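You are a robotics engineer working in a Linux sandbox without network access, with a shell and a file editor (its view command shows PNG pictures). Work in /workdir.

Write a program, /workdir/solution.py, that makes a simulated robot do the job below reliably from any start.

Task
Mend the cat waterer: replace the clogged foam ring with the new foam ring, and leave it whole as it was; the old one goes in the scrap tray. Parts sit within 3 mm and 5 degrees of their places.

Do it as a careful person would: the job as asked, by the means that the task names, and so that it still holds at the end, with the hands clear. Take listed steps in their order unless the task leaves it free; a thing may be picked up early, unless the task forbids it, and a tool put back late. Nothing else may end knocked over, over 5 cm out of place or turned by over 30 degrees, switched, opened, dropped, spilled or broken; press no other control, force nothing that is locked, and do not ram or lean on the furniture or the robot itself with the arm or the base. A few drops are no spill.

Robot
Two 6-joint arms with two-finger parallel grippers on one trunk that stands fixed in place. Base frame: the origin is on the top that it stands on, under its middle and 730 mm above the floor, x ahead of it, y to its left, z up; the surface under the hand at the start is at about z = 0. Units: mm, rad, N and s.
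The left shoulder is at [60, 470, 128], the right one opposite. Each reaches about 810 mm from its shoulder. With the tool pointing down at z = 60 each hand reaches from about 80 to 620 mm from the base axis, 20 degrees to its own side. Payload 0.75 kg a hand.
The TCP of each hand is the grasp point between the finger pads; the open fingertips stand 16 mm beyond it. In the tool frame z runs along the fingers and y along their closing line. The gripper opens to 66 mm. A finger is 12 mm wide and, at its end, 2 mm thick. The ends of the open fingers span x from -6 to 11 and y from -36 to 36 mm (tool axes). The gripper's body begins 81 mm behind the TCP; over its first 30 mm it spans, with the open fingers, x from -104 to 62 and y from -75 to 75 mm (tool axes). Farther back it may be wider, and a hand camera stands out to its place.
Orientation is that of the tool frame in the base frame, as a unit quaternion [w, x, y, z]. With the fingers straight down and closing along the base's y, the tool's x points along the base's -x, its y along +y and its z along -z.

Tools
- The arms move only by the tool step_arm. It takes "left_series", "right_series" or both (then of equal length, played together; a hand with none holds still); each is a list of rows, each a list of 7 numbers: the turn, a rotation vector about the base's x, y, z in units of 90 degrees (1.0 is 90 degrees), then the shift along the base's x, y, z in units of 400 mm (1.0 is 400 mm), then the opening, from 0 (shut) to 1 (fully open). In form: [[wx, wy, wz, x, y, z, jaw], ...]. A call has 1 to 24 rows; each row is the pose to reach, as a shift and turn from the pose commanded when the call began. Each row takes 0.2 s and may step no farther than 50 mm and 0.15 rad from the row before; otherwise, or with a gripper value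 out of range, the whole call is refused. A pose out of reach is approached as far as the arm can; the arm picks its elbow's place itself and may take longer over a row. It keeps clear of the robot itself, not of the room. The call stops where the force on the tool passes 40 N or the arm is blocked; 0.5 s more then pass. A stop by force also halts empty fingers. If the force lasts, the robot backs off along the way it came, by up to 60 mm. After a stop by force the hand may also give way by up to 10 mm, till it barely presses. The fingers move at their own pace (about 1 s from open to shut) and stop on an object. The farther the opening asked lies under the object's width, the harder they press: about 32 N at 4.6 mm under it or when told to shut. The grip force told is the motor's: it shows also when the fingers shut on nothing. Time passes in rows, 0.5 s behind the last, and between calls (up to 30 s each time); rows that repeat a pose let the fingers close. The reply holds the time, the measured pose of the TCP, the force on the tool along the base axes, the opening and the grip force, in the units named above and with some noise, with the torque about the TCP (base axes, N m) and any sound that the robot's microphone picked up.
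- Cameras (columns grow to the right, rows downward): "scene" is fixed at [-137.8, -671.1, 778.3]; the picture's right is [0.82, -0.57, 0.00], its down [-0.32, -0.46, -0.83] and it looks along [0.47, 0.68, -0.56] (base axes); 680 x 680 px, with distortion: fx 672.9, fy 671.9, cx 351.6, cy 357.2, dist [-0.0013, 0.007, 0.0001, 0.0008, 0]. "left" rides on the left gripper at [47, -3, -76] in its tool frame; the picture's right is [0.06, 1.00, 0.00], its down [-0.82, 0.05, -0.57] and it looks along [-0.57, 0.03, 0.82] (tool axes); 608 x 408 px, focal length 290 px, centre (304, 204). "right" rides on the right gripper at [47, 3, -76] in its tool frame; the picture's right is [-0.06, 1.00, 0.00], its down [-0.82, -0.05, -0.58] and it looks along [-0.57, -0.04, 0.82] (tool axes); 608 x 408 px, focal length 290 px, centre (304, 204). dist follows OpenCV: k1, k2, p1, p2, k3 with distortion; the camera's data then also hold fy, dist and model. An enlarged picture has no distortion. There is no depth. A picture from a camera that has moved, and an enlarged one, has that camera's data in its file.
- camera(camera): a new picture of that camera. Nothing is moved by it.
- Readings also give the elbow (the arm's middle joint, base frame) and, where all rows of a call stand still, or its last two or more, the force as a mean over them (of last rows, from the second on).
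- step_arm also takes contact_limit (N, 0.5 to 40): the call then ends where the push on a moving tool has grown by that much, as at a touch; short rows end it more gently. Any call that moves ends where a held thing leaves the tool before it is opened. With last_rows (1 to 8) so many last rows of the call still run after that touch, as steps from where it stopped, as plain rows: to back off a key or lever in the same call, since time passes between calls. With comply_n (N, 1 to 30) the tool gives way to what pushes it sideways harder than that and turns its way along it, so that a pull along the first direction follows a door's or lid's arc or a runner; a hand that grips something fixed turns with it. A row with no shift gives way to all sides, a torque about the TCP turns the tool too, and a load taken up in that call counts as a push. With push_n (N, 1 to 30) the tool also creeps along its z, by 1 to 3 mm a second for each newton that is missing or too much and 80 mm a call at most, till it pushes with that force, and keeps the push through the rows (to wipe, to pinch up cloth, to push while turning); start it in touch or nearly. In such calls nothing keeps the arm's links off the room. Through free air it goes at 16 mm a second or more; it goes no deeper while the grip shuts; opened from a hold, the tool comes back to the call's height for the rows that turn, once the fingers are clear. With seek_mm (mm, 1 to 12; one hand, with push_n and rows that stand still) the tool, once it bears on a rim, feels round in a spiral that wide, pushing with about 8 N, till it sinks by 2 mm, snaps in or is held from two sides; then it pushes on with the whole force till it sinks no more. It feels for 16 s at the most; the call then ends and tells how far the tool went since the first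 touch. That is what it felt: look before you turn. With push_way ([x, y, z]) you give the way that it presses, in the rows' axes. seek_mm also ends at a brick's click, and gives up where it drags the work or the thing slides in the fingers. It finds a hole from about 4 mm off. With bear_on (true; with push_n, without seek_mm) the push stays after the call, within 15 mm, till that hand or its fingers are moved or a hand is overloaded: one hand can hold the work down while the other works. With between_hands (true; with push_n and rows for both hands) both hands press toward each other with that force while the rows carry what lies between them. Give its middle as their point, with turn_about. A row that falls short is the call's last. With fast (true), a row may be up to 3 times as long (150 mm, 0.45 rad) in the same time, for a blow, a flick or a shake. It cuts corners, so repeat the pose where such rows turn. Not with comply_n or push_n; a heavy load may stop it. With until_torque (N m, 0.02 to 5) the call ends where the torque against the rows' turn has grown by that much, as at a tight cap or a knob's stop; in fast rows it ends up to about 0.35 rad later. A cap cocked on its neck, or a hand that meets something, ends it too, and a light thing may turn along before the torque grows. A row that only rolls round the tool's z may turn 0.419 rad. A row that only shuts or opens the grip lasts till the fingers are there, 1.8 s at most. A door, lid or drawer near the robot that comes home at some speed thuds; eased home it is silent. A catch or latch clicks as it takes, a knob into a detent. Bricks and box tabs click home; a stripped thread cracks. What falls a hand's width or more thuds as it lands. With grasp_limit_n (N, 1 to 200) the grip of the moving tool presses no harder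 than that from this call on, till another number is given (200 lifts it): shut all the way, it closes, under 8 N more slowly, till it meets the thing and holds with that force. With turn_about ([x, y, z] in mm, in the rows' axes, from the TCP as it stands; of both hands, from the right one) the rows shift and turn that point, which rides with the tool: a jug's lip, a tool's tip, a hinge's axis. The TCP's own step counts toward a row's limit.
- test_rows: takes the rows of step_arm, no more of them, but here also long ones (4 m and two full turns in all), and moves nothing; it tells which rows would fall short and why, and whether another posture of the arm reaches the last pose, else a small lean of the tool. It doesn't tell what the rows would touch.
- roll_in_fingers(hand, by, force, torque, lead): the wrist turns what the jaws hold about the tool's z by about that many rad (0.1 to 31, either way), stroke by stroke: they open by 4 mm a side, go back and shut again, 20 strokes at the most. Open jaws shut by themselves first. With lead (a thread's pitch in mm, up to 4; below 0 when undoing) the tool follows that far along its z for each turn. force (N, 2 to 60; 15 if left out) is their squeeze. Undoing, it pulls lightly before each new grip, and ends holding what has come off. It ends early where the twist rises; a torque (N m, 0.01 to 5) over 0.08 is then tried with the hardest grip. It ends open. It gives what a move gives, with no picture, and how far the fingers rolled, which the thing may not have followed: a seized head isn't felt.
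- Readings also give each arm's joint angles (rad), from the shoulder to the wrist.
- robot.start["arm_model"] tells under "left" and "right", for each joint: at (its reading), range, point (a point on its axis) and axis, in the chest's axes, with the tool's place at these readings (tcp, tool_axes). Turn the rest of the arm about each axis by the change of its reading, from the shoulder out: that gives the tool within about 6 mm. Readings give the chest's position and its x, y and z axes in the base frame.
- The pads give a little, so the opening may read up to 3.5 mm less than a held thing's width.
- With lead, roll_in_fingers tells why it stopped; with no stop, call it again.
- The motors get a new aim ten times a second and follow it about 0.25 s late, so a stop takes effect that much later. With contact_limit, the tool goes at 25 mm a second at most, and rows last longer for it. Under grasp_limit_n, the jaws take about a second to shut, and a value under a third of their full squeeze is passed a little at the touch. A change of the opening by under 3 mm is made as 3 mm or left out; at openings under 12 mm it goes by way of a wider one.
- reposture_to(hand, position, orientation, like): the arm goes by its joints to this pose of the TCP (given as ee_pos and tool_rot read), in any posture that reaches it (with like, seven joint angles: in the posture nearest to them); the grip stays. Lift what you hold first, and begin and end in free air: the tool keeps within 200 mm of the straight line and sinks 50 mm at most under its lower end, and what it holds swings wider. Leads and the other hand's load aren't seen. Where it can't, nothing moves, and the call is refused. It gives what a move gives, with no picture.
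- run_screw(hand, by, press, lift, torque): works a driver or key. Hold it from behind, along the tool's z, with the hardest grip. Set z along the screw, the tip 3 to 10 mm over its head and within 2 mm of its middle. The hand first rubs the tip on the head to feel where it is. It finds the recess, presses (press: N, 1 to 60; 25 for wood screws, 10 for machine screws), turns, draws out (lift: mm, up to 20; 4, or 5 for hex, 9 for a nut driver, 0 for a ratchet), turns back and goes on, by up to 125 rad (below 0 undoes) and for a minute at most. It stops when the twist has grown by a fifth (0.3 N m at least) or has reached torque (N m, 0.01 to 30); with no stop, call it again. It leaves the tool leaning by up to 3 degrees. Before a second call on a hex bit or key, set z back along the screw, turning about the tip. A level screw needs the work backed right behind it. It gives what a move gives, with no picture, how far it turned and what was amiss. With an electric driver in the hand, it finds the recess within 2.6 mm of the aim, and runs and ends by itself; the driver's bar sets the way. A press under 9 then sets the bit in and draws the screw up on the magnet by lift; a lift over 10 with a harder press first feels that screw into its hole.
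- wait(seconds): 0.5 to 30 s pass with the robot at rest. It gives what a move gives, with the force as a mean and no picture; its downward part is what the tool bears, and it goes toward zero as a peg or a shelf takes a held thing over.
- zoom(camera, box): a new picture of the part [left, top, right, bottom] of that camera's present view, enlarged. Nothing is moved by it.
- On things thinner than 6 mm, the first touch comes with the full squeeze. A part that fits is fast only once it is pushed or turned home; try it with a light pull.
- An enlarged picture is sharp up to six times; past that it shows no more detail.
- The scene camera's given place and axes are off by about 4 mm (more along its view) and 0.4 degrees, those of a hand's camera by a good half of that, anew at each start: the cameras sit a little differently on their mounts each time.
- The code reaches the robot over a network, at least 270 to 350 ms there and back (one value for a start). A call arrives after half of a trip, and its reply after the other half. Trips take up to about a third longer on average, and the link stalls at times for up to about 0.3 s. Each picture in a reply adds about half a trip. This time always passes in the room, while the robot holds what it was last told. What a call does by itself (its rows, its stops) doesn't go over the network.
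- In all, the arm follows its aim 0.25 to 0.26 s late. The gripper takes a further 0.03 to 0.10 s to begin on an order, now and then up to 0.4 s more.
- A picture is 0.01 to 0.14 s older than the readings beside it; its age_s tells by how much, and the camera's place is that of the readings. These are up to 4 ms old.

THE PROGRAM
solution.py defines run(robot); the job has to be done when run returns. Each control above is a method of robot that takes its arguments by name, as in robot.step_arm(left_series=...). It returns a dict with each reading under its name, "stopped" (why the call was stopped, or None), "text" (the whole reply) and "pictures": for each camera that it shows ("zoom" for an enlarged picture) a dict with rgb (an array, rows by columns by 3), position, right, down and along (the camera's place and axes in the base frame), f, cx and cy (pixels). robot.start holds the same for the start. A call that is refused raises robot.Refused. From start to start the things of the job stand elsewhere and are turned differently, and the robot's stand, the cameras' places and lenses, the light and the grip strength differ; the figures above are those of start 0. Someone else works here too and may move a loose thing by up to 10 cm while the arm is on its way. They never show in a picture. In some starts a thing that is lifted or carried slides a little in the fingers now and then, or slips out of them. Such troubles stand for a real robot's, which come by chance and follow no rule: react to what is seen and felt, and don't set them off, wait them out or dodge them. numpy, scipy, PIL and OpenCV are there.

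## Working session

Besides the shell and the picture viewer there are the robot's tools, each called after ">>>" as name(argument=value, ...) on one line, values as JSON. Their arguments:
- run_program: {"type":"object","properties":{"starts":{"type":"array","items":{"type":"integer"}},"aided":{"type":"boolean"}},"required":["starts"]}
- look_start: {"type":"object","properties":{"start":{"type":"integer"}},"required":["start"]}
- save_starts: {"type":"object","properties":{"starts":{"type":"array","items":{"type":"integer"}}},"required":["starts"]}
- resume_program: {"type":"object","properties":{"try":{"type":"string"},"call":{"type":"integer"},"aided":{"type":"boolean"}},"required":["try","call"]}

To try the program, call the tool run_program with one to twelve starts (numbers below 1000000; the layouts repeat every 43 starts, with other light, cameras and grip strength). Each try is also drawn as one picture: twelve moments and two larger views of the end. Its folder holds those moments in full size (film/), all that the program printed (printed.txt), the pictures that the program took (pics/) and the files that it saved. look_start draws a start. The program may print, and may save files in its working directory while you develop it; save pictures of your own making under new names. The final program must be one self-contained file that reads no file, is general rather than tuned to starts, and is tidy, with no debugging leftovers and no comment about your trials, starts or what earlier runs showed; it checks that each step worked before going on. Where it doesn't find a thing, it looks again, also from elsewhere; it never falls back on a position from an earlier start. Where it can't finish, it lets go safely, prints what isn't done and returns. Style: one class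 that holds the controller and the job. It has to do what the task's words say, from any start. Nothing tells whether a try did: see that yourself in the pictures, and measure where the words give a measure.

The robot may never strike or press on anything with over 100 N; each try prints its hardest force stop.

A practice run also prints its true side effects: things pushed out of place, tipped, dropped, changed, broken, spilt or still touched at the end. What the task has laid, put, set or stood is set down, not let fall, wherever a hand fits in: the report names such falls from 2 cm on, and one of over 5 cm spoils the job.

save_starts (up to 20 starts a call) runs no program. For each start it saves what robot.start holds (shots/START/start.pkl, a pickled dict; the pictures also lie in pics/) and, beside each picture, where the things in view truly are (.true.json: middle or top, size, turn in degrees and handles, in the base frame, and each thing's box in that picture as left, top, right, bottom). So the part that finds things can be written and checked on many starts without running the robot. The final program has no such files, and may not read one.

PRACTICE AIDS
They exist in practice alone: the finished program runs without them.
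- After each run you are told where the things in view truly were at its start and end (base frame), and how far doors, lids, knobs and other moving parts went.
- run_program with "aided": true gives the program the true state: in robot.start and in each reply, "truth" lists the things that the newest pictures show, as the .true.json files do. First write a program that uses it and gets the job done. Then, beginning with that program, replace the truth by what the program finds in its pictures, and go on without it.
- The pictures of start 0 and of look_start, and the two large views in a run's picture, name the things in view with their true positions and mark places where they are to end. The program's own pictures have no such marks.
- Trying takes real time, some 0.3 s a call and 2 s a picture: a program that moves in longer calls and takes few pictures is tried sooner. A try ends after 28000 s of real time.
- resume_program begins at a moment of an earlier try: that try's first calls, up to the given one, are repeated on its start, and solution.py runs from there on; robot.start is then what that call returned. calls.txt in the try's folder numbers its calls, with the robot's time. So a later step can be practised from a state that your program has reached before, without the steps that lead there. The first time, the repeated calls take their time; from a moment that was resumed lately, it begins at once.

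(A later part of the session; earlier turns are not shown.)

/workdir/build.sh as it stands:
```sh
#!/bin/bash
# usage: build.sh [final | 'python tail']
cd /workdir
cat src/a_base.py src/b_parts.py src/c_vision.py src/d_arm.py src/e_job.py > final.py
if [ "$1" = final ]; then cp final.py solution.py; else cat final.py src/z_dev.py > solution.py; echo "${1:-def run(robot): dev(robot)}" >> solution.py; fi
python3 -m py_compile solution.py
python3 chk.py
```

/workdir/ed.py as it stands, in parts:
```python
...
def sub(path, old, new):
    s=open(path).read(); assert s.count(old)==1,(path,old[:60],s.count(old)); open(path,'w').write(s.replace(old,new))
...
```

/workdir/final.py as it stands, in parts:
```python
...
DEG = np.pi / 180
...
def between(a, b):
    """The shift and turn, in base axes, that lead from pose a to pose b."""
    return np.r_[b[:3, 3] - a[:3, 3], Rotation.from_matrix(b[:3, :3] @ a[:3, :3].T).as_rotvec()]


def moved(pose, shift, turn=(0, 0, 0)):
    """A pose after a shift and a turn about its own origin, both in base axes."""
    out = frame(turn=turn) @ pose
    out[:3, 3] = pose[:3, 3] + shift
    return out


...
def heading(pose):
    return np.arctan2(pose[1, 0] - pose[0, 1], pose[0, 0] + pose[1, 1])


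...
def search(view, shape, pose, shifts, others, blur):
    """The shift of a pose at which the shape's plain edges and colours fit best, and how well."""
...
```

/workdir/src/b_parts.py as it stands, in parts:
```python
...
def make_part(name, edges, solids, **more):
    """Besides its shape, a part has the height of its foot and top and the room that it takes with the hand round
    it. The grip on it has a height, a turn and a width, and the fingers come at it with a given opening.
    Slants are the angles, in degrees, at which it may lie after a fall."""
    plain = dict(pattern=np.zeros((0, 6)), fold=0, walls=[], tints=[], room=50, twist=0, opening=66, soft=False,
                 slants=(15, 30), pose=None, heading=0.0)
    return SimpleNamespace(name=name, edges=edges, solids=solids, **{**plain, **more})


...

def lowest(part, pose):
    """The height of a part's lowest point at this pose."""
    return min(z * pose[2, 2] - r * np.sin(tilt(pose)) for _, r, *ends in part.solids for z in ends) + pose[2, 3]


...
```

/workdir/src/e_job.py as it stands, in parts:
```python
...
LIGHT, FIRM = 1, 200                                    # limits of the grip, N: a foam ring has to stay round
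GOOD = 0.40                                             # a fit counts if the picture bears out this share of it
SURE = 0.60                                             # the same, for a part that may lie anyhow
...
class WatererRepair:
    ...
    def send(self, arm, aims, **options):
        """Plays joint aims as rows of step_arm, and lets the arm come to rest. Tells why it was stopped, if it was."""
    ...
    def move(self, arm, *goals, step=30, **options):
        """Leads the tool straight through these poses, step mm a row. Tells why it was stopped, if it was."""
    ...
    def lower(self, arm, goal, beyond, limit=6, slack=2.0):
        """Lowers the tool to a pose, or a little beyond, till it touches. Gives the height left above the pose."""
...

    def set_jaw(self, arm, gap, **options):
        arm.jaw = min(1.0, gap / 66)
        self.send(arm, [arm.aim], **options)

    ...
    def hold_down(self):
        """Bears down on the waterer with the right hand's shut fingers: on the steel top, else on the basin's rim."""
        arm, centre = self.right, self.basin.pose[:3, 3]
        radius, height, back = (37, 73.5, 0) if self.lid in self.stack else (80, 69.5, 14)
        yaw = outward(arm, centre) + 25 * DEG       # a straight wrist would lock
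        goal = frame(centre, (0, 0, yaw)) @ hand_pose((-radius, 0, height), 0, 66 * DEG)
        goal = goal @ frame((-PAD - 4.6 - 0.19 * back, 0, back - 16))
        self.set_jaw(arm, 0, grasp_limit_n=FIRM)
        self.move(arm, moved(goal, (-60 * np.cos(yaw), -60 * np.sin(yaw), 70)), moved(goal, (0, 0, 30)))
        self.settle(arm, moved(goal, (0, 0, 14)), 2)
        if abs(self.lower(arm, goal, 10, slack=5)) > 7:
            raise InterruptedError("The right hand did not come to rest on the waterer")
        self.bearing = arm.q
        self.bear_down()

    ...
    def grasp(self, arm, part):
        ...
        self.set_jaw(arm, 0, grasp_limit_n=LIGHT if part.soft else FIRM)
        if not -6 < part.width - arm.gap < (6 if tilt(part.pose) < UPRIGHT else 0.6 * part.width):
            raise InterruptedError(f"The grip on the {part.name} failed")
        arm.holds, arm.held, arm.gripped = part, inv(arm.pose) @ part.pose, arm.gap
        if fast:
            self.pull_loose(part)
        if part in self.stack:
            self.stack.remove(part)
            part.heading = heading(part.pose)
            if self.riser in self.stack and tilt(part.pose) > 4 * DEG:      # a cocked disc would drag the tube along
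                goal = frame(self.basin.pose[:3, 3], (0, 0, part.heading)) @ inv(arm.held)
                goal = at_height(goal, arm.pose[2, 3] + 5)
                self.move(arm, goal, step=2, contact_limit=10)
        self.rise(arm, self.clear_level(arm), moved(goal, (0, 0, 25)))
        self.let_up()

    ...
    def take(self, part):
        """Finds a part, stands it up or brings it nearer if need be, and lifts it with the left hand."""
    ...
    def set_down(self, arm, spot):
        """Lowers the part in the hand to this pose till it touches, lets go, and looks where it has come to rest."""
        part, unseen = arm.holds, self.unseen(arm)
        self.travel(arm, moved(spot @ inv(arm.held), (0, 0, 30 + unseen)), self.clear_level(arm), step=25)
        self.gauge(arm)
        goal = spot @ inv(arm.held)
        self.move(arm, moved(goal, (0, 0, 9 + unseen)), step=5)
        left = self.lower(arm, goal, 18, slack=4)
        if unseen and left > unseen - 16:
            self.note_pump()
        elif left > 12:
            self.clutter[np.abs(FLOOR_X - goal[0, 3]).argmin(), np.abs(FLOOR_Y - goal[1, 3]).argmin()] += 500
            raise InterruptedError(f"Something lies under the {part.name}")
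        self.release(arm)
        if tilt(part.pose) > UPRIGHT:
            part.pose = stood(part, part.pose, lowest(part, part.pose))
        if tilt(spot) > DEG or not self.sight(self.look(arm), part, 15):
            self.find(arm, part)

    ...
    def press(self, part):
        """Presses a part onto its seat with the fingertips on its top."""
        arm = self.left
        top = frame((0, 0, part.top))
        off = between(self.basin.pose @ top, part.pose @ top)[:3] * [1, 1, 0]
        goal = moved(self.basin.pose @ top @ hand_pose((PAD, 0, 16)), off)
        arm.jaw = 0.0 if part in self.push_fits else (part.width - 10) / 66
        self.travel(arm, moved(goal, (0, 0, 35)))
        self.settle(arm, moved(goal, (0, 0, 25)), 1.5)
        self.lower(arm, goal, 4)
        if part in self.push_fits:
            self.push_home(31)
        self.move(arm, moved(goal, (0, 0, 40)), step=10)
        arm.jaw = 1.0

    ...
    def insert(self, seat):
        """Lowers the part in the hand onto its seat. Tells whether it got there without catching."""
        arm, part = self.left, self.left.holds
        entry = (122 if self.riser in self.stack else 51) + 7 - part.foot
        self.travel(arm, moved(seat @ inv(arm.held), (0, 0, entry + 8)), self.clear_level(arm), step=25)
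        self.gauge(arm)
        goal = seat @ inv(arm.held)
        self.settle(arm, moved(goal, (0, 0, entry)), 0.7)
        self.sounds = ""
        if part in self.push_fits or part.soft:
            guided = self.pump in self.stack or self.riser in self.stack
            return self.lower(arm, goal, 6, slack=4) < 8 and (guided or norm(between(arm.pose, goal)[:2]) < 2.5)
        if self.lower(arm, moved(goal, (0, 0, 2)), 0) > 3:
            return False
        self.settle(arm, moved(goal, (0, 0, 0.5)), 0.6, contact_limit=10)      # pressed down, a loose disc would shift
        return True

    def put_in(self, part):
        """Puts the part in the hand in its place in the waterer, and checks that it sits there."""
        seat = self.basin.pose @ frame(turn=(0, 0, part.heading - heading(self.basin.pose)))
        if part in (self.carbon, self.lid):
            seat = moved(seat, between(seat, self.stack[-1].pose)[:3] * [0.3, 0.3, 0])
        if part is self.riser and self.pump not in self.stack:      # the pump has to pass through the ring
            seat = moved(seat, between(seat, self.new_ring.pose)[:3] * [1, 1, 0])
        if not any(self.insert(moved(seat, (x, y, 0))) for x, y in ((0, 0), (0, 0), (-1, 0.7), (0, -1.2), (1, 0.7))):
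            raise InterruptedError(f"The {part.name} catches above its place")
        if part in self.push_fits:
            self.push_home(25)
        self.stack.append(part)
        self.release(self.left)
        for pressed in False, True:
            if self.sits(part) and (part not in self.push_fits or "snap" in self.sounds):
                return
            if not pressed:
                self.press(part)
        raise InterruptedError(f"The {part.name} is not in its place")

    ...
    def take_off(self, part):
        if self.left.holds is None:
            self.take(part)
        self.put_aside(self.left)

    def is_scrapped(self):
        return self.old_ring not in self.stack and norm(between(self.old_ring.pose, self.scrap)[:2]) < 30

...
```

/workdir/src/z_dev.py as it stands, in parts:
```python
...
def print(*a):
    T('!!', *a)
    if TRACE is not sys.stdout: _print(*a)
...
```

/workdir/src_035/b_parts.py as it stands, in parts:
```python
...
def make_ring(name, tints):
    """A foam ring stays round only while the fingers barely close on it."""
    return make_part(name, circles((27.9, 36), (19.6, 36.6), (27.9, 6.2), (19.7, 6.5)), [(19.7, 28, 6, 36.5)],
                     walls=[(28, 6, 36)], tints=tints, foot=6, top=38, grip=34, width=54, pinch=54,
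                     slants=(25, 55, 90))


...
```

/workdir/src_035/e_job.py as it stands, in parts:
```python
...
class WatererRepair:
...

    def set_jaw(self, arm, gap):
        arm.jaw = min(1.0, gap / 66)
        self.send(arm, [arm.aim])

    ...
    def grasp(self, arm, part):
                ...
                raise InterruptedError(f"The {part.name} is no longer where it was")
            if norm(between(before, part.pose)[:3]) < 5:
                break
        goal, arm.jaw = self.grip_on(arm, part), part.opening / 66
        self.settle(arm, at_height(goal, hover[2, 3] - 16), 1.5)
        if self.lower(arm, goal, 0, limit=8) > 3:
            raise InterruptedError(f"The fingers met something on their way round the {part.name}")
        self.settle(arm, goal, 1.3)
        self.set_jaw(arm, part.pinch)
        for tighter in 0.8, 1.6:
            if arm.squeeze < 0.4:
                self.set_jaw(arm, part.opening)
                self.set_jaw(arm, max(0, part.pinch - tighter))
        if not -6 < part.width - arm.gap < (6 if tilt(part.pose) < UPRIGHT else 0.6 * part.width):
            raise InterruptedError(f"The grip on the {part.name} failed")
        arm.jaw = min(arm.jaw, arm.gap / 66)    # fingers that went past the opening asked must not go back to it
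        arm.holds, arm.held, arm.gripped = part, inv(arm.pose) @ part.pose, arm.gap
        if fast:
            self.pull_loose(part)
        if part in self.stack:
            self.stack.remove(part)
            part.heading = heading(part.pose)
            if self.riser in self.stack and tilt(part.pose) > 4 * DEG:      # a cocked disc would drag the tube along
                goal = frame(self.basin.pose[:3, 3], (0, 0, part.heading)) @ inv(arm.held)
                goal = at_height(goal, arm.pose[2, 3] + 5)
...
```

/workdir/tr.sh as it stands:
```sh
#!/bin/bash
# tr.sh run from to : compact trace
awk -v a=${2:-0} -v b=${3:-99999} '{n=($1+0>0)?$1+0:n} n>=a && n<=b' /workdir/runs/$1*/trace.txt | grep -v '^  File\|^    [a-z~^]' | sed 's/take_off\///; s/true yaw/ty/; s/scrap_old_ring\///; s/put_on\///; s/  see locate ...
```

```bash
cd /workdir && ./tr.sh 039_start43 131 139 | grep -v 'see wat\|ref wat'; ./tr.sh 039_start45 151 157 | grep -v 'see wat\|ref wat'; for r in 41 43 45; do echo; awk '/see locate new foam/{f=1} /see locate riser/{f=0} f' runs/039_start$r/trace.txt | grep 'lower\|release/set' | sed 's/put_on\///; s/  */ /g' | cut -c1-150; done
```

```text
131 L take/grasp/rise [360.4 150.4 134.3] F [0.04, -0.4, -2.0] gap 55.9 0.8 
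132 L stand_at/set_down/travel [307.6 422.7 79.5] F [0.19, -0.44, 1.48] gap 55.9 0.7 
133 see clogged foam ring [307. 422.1 45.7] [-1.2 -1.1 -0.7] q 0.78 err [-4.4 1.5 -1.3] ty -95.0 tilt 2
134 L stand_at/set_down [306.9 421.8 48.8] F [0.47, 0.39, 1.47] gap 55.9 0.9 
135 L stand_at/set_down/lower [307.3 420.7 27. ] F [-0.7, 0.3, 9.7] gap 55.5 2.9 row 9: touch
136 L stand_at/set_down/release/set_jaw [307.4 423.2 27. ] F [-0.38, 3.68, 10.37] gap 65.4 0.0 
137 L stand_at/set_down/release/rise [306.1 423.3 80.6] F [-0.01, -0.01, -2.19] gap 65.9 0.1 
138 see clogged foam ring [306.1 418.4 5.5] [0.2 -0.2 -0. ] q 0.74 err [-5. 2.3 -1.5] ty -95.0 tilt 0
139 L find_scrap_tray/travel [249. 422. 280.9] F [0.91, 0.37, -1.71] gap 65.9 0.1 
151 L stand_at/set_down/travel [315.3 419.5 77.3] F [0.22, -0.33, 1.48] gap 55.9 3.1 
152 see clogged foam ring [313.6 419.5 45.2] [-0.8 0. -0.6] q 0.79 err [5.6 -1.2 -0.8] ty -92.0 tilt 1
153 L stand_at/set_down [317.3 416.7 48. ] F [0.28, 0.13, 1.51] gap 55.9 3.4 
154 L stand_at/set_down/lower [315.8 417.1 27.3] F [-0.8, -0.4, 9.2] gap 55.2 1.1 row 9: touch
155 L stand_at/set_down/release/set_jaw [315.8 415.6 27.3] F [-0.36, -2.12, 5.44] gap 65.5 0.1 
156 L stand_at/set_down/release/rise [314.7 416.3 82.3] F [-0.08, -0.19, -2.45] gap 66.0 0.0 
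157 see clogged foam ring [314.5 420.9 6.1] [0.2 -0.2 0.3] q 0.70 err [5.5 -2.2 -0.9] ty -91.0 tilt 0

20 see locate flower spout [356.5 154.1 9.1] [-0. -0.1 0.6] q 0.74 err [-3.7 4.1 0.1] true yaw -90.0 tilt 0
24 R take_off/take/grasp/hold_down/lower/move [356.8 105.8 97.1] F [-0.01, 0.35, 5.86] gap 0.0 23.2 row 9 (right hand): touch; the commanded pose now 
27 see locate flower spout [356.5 154.2 8.3] [-0.1 0. 1. ] q 0.69 err [-3.4 4.3 -0.7] true yaw -90.0 tilt 0
29 L take_off/take/grasp/lower/move [357.7 157.8 140.7] F [0.43, -0.82, 1.39] gap 65.9 0.1 
34 see locate flower spout [365.2 146.9 32.4] [-2.4 -3.2 0.7] q 0.63 err [-3.5 4.1 -0.9] true yaw -90.0 tilt 4
40 see locate flower spout [129.3 -47.8 -71.3] [0.5 0. 0.7] q 0.69 err [-0.7 1.1 -1.3] true yaw -90.0 tilt 1
42 L take_off/put_aside/stand_at/set_down/lower/move [133. -45.7 23.3] F [-0.5, -2.8, 5.6] gap 51.4 32.9 row 9 (left hand): touch; the commanded pose 
43 L take_off/put_aside/stand_at/set_down/release/set_jaw [133. -44.8 23.3] F [-0.17, 0.67, 0.54] gap 65.9 0.0 
45 see locate flower spout [ 132.4 -49.7 -108. ] [-0.1 -0.2 0.8] q 0.69 err [-0.1 1.5 0. ] true yaw -90.0 tilt 0
51 L take_off/take/grasp/lower/move [358.3 154.2 104.7] F [0.55, -0.75, 1.39] gap 65.9 0.2 
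57 L take_off/put_aside/stand_at/set_down/lower/move [451.6 320.1 40.8] F [-0.3, 0.1, 0.1] gap 53.4 32.5 row 5 (left hand): touch; the commanded pose 
58 L take_off/put_aside/stand_at/set_down/release/set_jaw [450.5 320.7 40.9] F [-1.33, 0.59, -0.19] gap 65.9 0.0 
66 L take_off/take/grasp/lower/move [358.4 153.9 92.8] F [0.82, -0.69, 1.37] gap 62.1 0.1 
72 L take_off/put_aside/stand_at/set_down/lower/move [ 98.2 172.9 29.8] F [0.1, 0.6, 8.6] gap 40.3 32.8 row 8 (left hand): touch; the commanded pose n
73 L take_off/put_aside/stand_at/set_down/release/set_jaw [ 97.6 173. 30. ] F [-0.24, 0.15, 1.1] gap 62.4 0.1 
81 L take_off/take/grasp/lower/move [359.3 154.7 90. ] F [0.56, -0.53, 1.39] gap 52.0 0.1 
87 L take_off/put_aside/stand_at/set_down/lower/move [230. 279.9 40.2] F [1.8, -2.4, 4.0] gap 30.4 32.9 row 6 (left hand): touch; the commanded pose n
88 L take_off/put_aside/stand_at/set_down/release/set_jaw [230. 279.9 40.1] F [-0.85, 1.28, 0.13] gap 52.5 0.0 
199 R take/grasp/lower/move [249.1 -76.4 38.9] F [0.48, 1.24, 1.41] gap 65.9 0.0 
206 R take/put_aside/stand_at/set_down/lower/move [291.6 0.6 23.4] F [0.36, 1.17, 4.04] gap 51.5 0.6 
207 R take/put_aside/stand_at/set_down/release/set_jaw [291.3 2.2 22.3] F [0.94, 5.41, 8.28] gap 64.6 0.0 
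216 L take/grasp/lower/move [292.8 0.6 35. ] F [-1.01, 1.27, 0.44] gap 65.8 0.1 
223 L put_in/insert/lower/move [359.4 156.5 37.1] F [0.9, 0.8, -0.8] gap 54.7 2.6 row 18 (left hand): touch; the commanded pose now lies on th
224 L put_in/release/set_jaw [359.5 156.6 37.1] F [0.28, -0.39, 0.15] gap 65.8 0.0 

20 see locate flower spout [357. 151.8 9.3] [ 0.1 -0.1 0. ] q 0.69 err [-3.2 1.7 0.3] true yaw -90.0 tilt 0
24 R take_off/take/grasp/hold_down/lower/move [358.4 104.2 99.5] F [0.3, 0.74, 6.01] gap 0.0 25.5 
27 see locate flower spout [357.4 151.3 7.9] [ 0. -0.1 0.5] q 0.60 err [-2.7 1.3 -1.1] true yaw -90.0 tilt 0
30 L take_off/take/grasp/lower/move [357.8 154.6 140.4] F [0.35, -0.31, 1.32] gap 65.9 0.0 
36 see locate flower spout [368.9 140.9 41.4] [-2.8 -3.6 0.1] q 0.58 err [-2.8 1.9 -2. ] true yaw -90.0 tilt 5
36 see locate flower spout [368.7 141.5 41.2] [-2.5 -3.5 0.1] q 0.58 err [-2.8 2. -2.1] true yaw -90.0 tilt 5
42 see locate flower spout [436.7 467.6 -65.2] [-2.1 0.4 0.2] q 0.63 err [-5.4 2.1 -2.2] true yaw -90.0 tilt 2
44 L take_off/put_aside/stand_at/set_down/lower/move [441.4 478.9 31.1] F [-1.0, -0.7, 3.3] gap 51.5 33.0 row 6 (left hand): touch; the commanded pose
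45 L take_off/put_aside/stand_at/set_down/release/set_jaw [439.7 478.8 31.3] F [-2.23, -0.16, -0.16] gap 65.9 0.1 
47 see locate flower spout [439.9 476.5 -99.8] [ 0.4 -0. 0.3] q 0.69 err [-5.2 1.7 -0.8] true yaw -90.0 tilt 0
53 L take_off/take/grasp/lower/move [359.4 152.1 104.7] F [0.38, -0.26, 1.77] gap 65.9 0.1 
59 L take_off/put_aside/stand_at/set_down/lower/move [450.7 320.8 38.8] F [-0.9, -0.3, 0.7] gap 53.4 32.9 row 6 (left hand): touch; the commanded pose
60 L take_off/put_aside/stand_at/set_down/release/set_jaw [449.4 321.2 38.9] F [-0.57, 0.23, -0.23] gap 65.9 0.2 
68 L take_off/take/grasp/lower/move [359.7 153.1 92.8] F [0.62, -0.33, 1.45] gap 61.9 0.0 
76 L take_off/put_aside/stand_at/set_down/lower/move [ 98.1 177.2 31.5] F [0.4, 1.5, -0.1] gap 40.3 31.9 row 8 (left hand): touch; the commanded pose 
77 L take_off/put_aside/stand_at/set_down/release/set_jaw [ 98.5 177.7 31.5] F [0.05, 0.04, 0.25] gap 62.1 0.1 
85 L take_off/take/grasp/lower/move [359. 153.2 90.8] F [0.44, -0.46, 1.49] gap 52.1 0.0 
92 L take_off/put_aside/stand_at/set_down/lower/move [225.8 280.4 38.5] F [-0.4, -1.6, 1.1] gap 30.2 33.2 row 6 (left hand): touch; the commanded pose
93 L take_off/put_aside/stand_at/set_down/release/set_jaw [224.4 281.8 38.5] F [-0.58, 0.48, 0.02] gap 52.2 0.0 
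151 R take/grasp/lower/move [233.7 -53.9 37.9] F [-0.05, 0.88, 1.16] gap 65.9 0.1 
157 R take/put_aside/stand_at/set_down/lower/move [292. -2.1 32.5] F [-1.4, -2.8, -0.9] gap 47.9 2.3 row 7 (right hand): touch; the commanded pose now
158 R take/put_aside/stand_at/set_down/release/set_jaw [292.1 -2. 32.5] F [-1.22, -2.47, -0.57] gap 65.9 0.0 
169 L take/grasp/lower/move [292.4 -2.9 35.9] F [0.4, -1.13, 1.24] gap 65.9 0.0 
178 L put_in/insert/lower/move [358.4 152. 66. ] F [-0.9, 0.8, -1.2] gap 53.2 4.0 row 10 (left hand): touch; the commanded pose now lies on th
179 L put_in/insert/lower/move [358.6 151.5 35.6] F [-0.97, 0.24, 6.96] gap 55.9 2.9 row 12 (left hand): touch; the commanded pose now lies on th
180 L put_in/release/set_jaw [359.2 151.4 35.6] F [1.5, -1.27, 0.78] gap 65.7 0.0 

20 see locate flower spout [363.1 147.8 9.1] [ 0. -0.1 -0.5] q 0.72 err [ 2.8 -2.2 0.1] true yaw -90.0 tilt 0
24 R take_off/take/grasp/hold_down/lower/move [362.3 100.1 97.8] F [0.58, 0.78, 5.03] gap 0.0 25.2 
28 see locate flower spout [363. 147.2 8. ] [-0. -0. -0.1] q 0.65 err [ 3. -2.7 -1. ] true yaw -90.0 tilt 0
30 L take_off/take/grasp/lower/move [363.5 150.4 138.6] F [0.9, -0.61, 1.6] gap 66.0 0.0 
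35 see locate flower spout [369.9 142.4 31. ] [-1.7 -2.3 -0.2] q 0.54 err [ 3.1 -2. -2.1] true yaw -90.0 tilt 3
35 see locate flower spout [370. 143.2 30.8] [-1.4 -2.3 -0.2] q 0.54 err [ 3.1 -1.8 -2.4] true yaw -90.0 tilt 3
41 see locate flower spout [134.4 36.5 -67.6] [-0.4 -0.1 0.1] q 0.65 err [ 2.2 -0.6 -0.6] true yaw -90.0 tilt 1
43 L take_off/put_aside/stand_at/set_down/lower/move [137.3 38. 20.2] F [-0.3, 2.8, -1.0] gap 50.6 33.3 row 9 (left hand): touch; the commanded pose n
44 L take_off/put_aside/stand_at/set_down/release/set_jaw [137.4 37.5 20.1] F [0.31, -0.7, 0.2] gap 65.5 0.0 
46 see locate flower spout [ 136.2 35.1 -107.7] [ 0.2 -0.1 -0.1] q 0.71 err [ 1.9 -0.4 0.3] true yaw -90.0 tilt 0
54 L take_off/take/grasp/lower/move [366.2 147.5 105.3] F [0.48, -0.56, 1.42] gap 65.5 0.1 
60 L take_off/put_aside/stand_at/set_down/lower/move [463.9 315. 40.6] F [-1.0, 1.5, 4.9] gap 53.4 33.1 row 6 (left hand): touch; the commanded pose n
61 L take_off/put_aside/stand_at/set_down/release/set_jaw [464. 315.2 40.6] F [-1.09, 0.43, 0.5] gap 66.0 0.1 
69 L take_off/take/grasp/lower/move [365. 152. 92.4] F [0.58, -1.13, 1.41] gap 62.1 0.0 
79 L take_off/put_aside/stand_at/set_down/lower/move [108. 171.6 30.5] F [0.2, 1.8, 8.2] gap 40.2 33.4 row 8 (left hand): touch; the commanded pose no
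80 L take_off/put_aside/stand_at/set_down/release/set_jaw [107.7 172.4 30.8] F [-0.23, 1.01, 1.06] gap 62.1 0.1 
89 L take_off/take/grasp/lower/move [364.9 149.2 90.7] F [0.48, -0.69, 1.04] gap 52.0 0.2 
101 L take_off/take/grasp/lower/move [364. 149. 89.7] F [0.42, -0.19, 1.25] gap 52.0 0.0 
110 L take_off/put_aside/stand_at/set_down/lower/move [233.1 276.5 42.9] F [-0.6, 1.1, 7.4] gap 30.4 32.4 row 5 (left hand): touch; the commanded pose
111 L take_off/put_aside/stand_at/set_down/release/set_jaw [233.1 276.5 42.9] F [0.43, -0.07, 0.73] gap 52.4 0.0 
170 R take/grasp/lower/move [234.3 -66.4 39.2] F [0.71, 1.07, 1.92] gap 66.0 0.1 
186 L take/grasp/lower/move [290.5 -1.3 35.8] F [0.01, -0.53, 1.16] gap 66.0 0.0 
195 L put_in/insert/lower/move [364.8 148.1 68.8] F [-1.0, 1.5, -0.9] gap 51.8 6.7 row 9 (left hand): touch; the commanded pose now lies on the
196 L put_in/insert/lower/move [366.3 147.4 55.6] F [0.8, -0.2, -0.7] gap 54.3 2.7 row 7 (left hand): touch; the commanded pose now lies on the
197 L put_in/insert/lower/move [363.9 147.6 36.4] F [0.72, -0.78, 5.0] gap 54.1 2.3 
198 L put_in/release/set_jaw [362.9 148.3 34.3] F [0.61, -0.77, 1.96] gap 66.0 0.1 
```

```bash
cd /workdir && ./tr.sh 039_start48 166 167; ./build.sh '
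def x(job,tape):
    a=job.left; ring=job.new_ring; g0=job.grip_on(a,ring)
    def st(): return "%s/%s%s"%(a.gap,tape.last["left_grip_force"],"!" if tape.last["stopped"] else "")
    def tr():
        job.look(a); t=tape.truth.get("new foam ring"); return t["centre"][2],t["tilt"]
    for gaps in [[0]]*4+[[58,0]]*4+[[51]]*4+[[49]]*4:
        a.jaw=1; job.move(a,moved(g0,(0,0,45))); job.sight(job.look(a),ring,15); g=job.grip_on(a,ring)
        job.settle(a,moved(g,(0,0,30))); job.lower(a,g,0); job.settle(a,g,1.3); out=[]
        for gap in gaps:
            job.set_jaw(a,gap,grasp_limit_n=1); out.append(st())
        out.append("UP")
        for _ in range(3):
            s=job.move(a,moved(g,(0,0,18)),step=6); out.append(st())
            if not s: break
        for _ in range(2): job.send(a,[a.aim]*10); out.append(st())
        print(gaps,*out,tr())
        job.move(a,g,step=4); job.set_jaw(a,66)
def run(robot): dev(robot,"039_start48",166,after=x)
'
```

```text
166 L take/grasp/lower [135.2 -48.6 27.3] F [0.24, -1.07, 1.47] gap 66.0 0.1 
167 L take/grasp/set_jaw [134.6 -47.6 24.3] F [0.13, -0.62, 1.74] gap 48.2 6.5 
```

>>> resume_program(try="039_start48", call=166, aided=true)

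```text
start 48: the program ran to its end; ended at 824 s after 202 calls; force stops 0; side effects: none; picture: runs/040_start48/film.png
truly, at the start (base frame, mm): new foam ring middle [232.0, -107.0, 25.0], turned 72.0 degrees; filter tray middle [360.0, 150.0, 77.0], turned -90.0 degrees; carbon filter middle [360.0, 150.0, 77.0], turned -90.0 degrees; steel top middle [360.0, 150.0, 91.0], turned -90.0 degrees; riser tube middle [360.0, 150.0, 90.0], turned -90.0 degrees; flower spout middle [360.0, 150.0, 131.0], turned -90.0 degrees; scrap top [310.0, 420.0, 13.0], turned -90.0 degrees; scrap tray middle [310.0, 420.0, 22.0], turned -90.0 degrees; red shorts middle [304.0, -429.0, 34.0], its own corners (two of the hem, then the upper outer ends) [[258.0, -419.0, 1.0], [267.0, -548.0, 1.0], [371.0, -547.0, 5.0], [397.0, -399.0, 2.0]], the middle of its top edge [324.0, -505.0, 1.0], 18% lying open; waterer basin middle [360.0, 150.0, 44.0], turned -90.0 degrees; grey project board middle [360.0, 150.0, 5.0], turned -90.0 degrees; address label middle [240.0, 660.0, 77.0], turned -90.0 degrees; label feeder middle [266.0, 660.0, 40.0], turned -90.0 degrees; cat waterer leaflet middle [657.0, 150.0, 133.0], turned -90.0 degrees
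truly, at the end (base frame, mm): new foam ring middle [131.0, -57.0, 16.0], turned 74.0 degrees; filter tray middle [98.0, 229.0, 18.0], turned -90.0 degrees; carbon filter middle [254.0, 280.0, 23.0], turned -90.0 degrees; steel top middle [458.0, 318.0, 27.0], turned -90.0 degrees; cordless pump middle [360.0, 150.0, 38.0], turned -90.0 degrees; riser tube middle [118.0, 86.0, 42.0], turned -92.0 degrees; flower spout middle [269.0, 6.0, 23.0], turned -90.0 degrees; clogged foam ring middle [309.0, 420.0, 29.0], turned -90.0 degrees; scrap top [310.0, 420.0, 13.0], turned -90.0 degrees; waterer basin middle [360.0, 150.0, 44.0], turned -90.0 degrees; grey project board middle [360.0, 150.0, 5.0], turned -90.0 degrees; red shorts middle [304.0, -429.0, 34.0], its own corners (two of the hem, then the upper outer ends) [[258.0, -419.0, 1.0], [267.0, -548.0, 1.0], [371.0, -547.0, 5.0], [397.0, -399.0, 2.0]], the middle of its top edge [324.0, -505.0, 1.0], 18% lying open
[0] 49.5/1.4 UP 49.5/1.1 49.5/1.2 49.5/0.7 (35.0, 0)
[0] 50.2/1.4 UP 50.2/1.6 50.2/0.9 50.2/1.0 (34.0, 1)
[0] 49.2/1.5 UP 48.8/0.9 48.8/1.1 48.8/1.2 (37.0, 1)
[0] 44.9/9.3 UP 42.2/2.7 42.9/3.7 42.9/3.8 (37.0, 1)
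[58, 0] 57.1/0.0 51.5/1.0 UP 51.5/0.2 51.5/1.0 51.5/1.3 (35.0, 0)
[58, 0] 57.1/0.1 53.5/0.9 UP 53.5/1.9 53.5/1.7 53.5/1.0 (36.0, 1)
[58, 0] 57.1/0.0 49.5/1.4 UP 49.5/1.4 49.5/0.9 49.5/1.4 (36.0, 0)
[58, 0] 57.1/0.0 48.5/1.7 UP 48.2/1.7 48.2/1.1 48.2/1.1 (35.0, 0)
[51] 51.5/1.6 UP 51.8/1.9 51.5/1.0 51.5/1.5 (35.0, 0)
[51] 51.2/0.9 UP 51.2/1.3 51.2/1.3 51.2/0.8 (40.0, 0)
[51] 51.2/0.9 UP 51.5/1.1 51.5/0.7 51.5/0.8 (34.0, 0)
[51] 51.2/0.8! UP 51.2/0.4 51.2/0.8 51.2/0.9 (30.0, 0)
[49] 51.5/1.0 UP 51.5/0.7 51.5/0.8 51.5/1.4 (34.0, 0)
[49] 51.5/0.8 UP 50.5/0.7 50.5/0.1 50.5/0.8 (30.0, 1)
[49] 50.2/0.5 UP 50.2/0.6 50.2/0.9 50.2/0.8 (35.0, 0)
[49] 51.5/0.9 UP 51.5/1.1 51.5/1.0 51.5/1.0 (35.0, 0)
calls 368 time 823.8
```

```bash
cd /workdir && cp src_035/b_parts.py src_035/e_job.py src/ && cat > e1.py <<'E'
from ed import *
sub(B,'width=54, pinch=54,','width=53, pinch=51,')
sub(B,'pose=None, heading=0.0)','pose=None, heading=None)')
sub(B,'''    Slants are the angles, in degrees, at which it may lie after a fall."""''','''    Slants are the angles, in degrees, at which it may lie after a fall. Heading is its turn in the waterer."""''')
sub(B,'''def lowest(part, pose):''','''def askew(part):
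    """How far a part's pattern is turned from the way that it sat in the waterer."""
    if not part.fold or part.heading is None:
        return 0.0
    return np.angle(np.exp(1j * part.fold * (heading(part.pose) - part.heading))) / part.fold


def lowest(part, pose):''')
sub(E,'''    def set_jaw(self, arm, gap):
        arm.jaw = min(1.0, gap / 66)
        self.send(arm, [arm.aim])''','''    def set_jaw(self, arm, gap, **options):
        arm.jaw = min(1.0, gap / 66)
        self.send(arm, [arm.aim], **options)''')
sub(E,'''        self.set_jaw(arm, part.pinch)
        for tighter in 0.8, 1.6:
            if arm.squeeze < 0.4:
                self.set_jaw(arm, part.opening)
                self.set_jaw(arm, max(0, part.pinch - tighter))
''','''        self.set_jaw(arm, part.pinch, grasp_limit_n=LIGHT if part.pinch else FIRM)
''')
sub(E,'''        arm.jaw = min(arm.jaw, arm.gap / 66)    # fingers that went past the opening asked must not go back to it
''','')
sub(E,'''            return self.lower(arm, goal, 6, slack=4) < 8
''','''            guided = self.pump in self.stack or self.riser in self.stack
            return self.lower(arm, goal, 6, slack=4) < 8 and (guided or norm(between(arm.pose, goal)[:2]) < 2.5)
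''')
sub(E,'''        arm.jaw = 0.0
        self.move(arm, moved(goal, (-60''','''        self.set_jaw(arm, 0, grasp_limit_n=FIRM)
        self.move(arm, moved(goal, (-60''')
sub(E,'''GOOD = 0.40 ''','''LIGHT, FIRM = 1, 200                                    # limits of the grip on foam and on the other parts, N
GOOD = 0.40 ''')
sub(E,'''        left = self.lower(arm, goal, 18, slack=4)
''','''        left = self.lower(arm, goal, 7 if part.pinch else 18, slack=4)      # a foam ring's touch is too soft to feel
''')
sub(E,'''            part.heading = heading(part.pose)
''','''            part.heading = heading(part.pose) - askew(part)
''')
sub(E,'''(0, 0, part.heading - heading(self.basin.pose))''','''(0, 0, (part.heading or 0) - heading(self.basin.pose))''')
sub(E,'''        self.take(part)
        self.put_in(part)
''','''        self.take(part)
        self.put_in(part)
        if abs(askew(part)) > 4.5 * DEG and not self.retrying:
            raise InterruptedError(f"The {part.name} has turned as it was let go")
''')
E
python3 e1.py; ./build.sh; cat > hd.py <<'E'
import re,glob,sys
import numpy as np
F={'filter tray':18,'carbon filter':6,'steel top':24,'flower spout':8}
for d in sorted(sum((glob.glob(f'runs/{p}*') for p in sys.argv[1:]),[])):
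    H={}
    for l in open(d+'/trace.txt'):
        m=re.search(r'see locate (.*?) \[.*?\] \[(.*?)\] q (\S+)',l)
        if m and m[1] in F and float(m[3])>.4: H.setdefault(m[1],[]).append(float(m[2].split()[2]))
    print(d[5:],*['%s %.1f'%(k[:4],(v[-1]-v[1]+180/F[k])%(360/F[k])-180/F[k]) for k,v in H.items() if len(v)>2])
E
python3 hd.py 034 035 039
```

```text
034_start28 flow 0.0 stee 0.2 carb 0.2 filt -0.2
034_start31 flow 0.1 stee -0.3 carb 0.0 filt 0.2
034_start35 flow 0.2 stee 0.1 carb 0.5 filt -0.1
034_start38 flow 0.6 stee 0.5 carb 0.1 filt 0.7
035_start41 flow -0.1 stee 0.2 carb 3.1 filt 0.4
035_start42 flow -0.2 stee -0.1 carb 0.4 filt -0.4
035_start43 flow -0.2 stee -0.1 carb -0.1 filt 2.5
035_start44 flow 0.2 stee 0.3 carb -0.2 filt 0.1
035_start45 flow 0.6 stee -0.2 carb 0.0 filt -0.6
035_start46 flow 0.4 stee 0.1 carb -0.1 filt -0.1
035_start47 flow 0.2 stee -0.2 carb 1.7 filt 0.0
035_start48 flow 0.0 stee 0.0 carb 0.0 filt -0.1
035_start49 flow 0.0 stee -0.3 carb 0.2 filt -0.8
035_start50 flow 0.9 stee 0.2 carb 0.0 filt -0.3
035_start51 flow 0.3 stee 0.1 carb 0.0 filt -0.7
035_start52 flow 0.5 stee 0.2 carb 0.3 filt -0.3
039_start41 flow 0.1 stee 0.1 carb 0.2 filt 2.5
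039_start43 flow -0.2 stee 0.0 carb 0.1 filt 0.3
039_start45 flow -0.1 stee 0.0 carb 0.0 filt -3.9
039_start48 flow 0.4 stee -0.2 carb 12.1 filt 0.0
```

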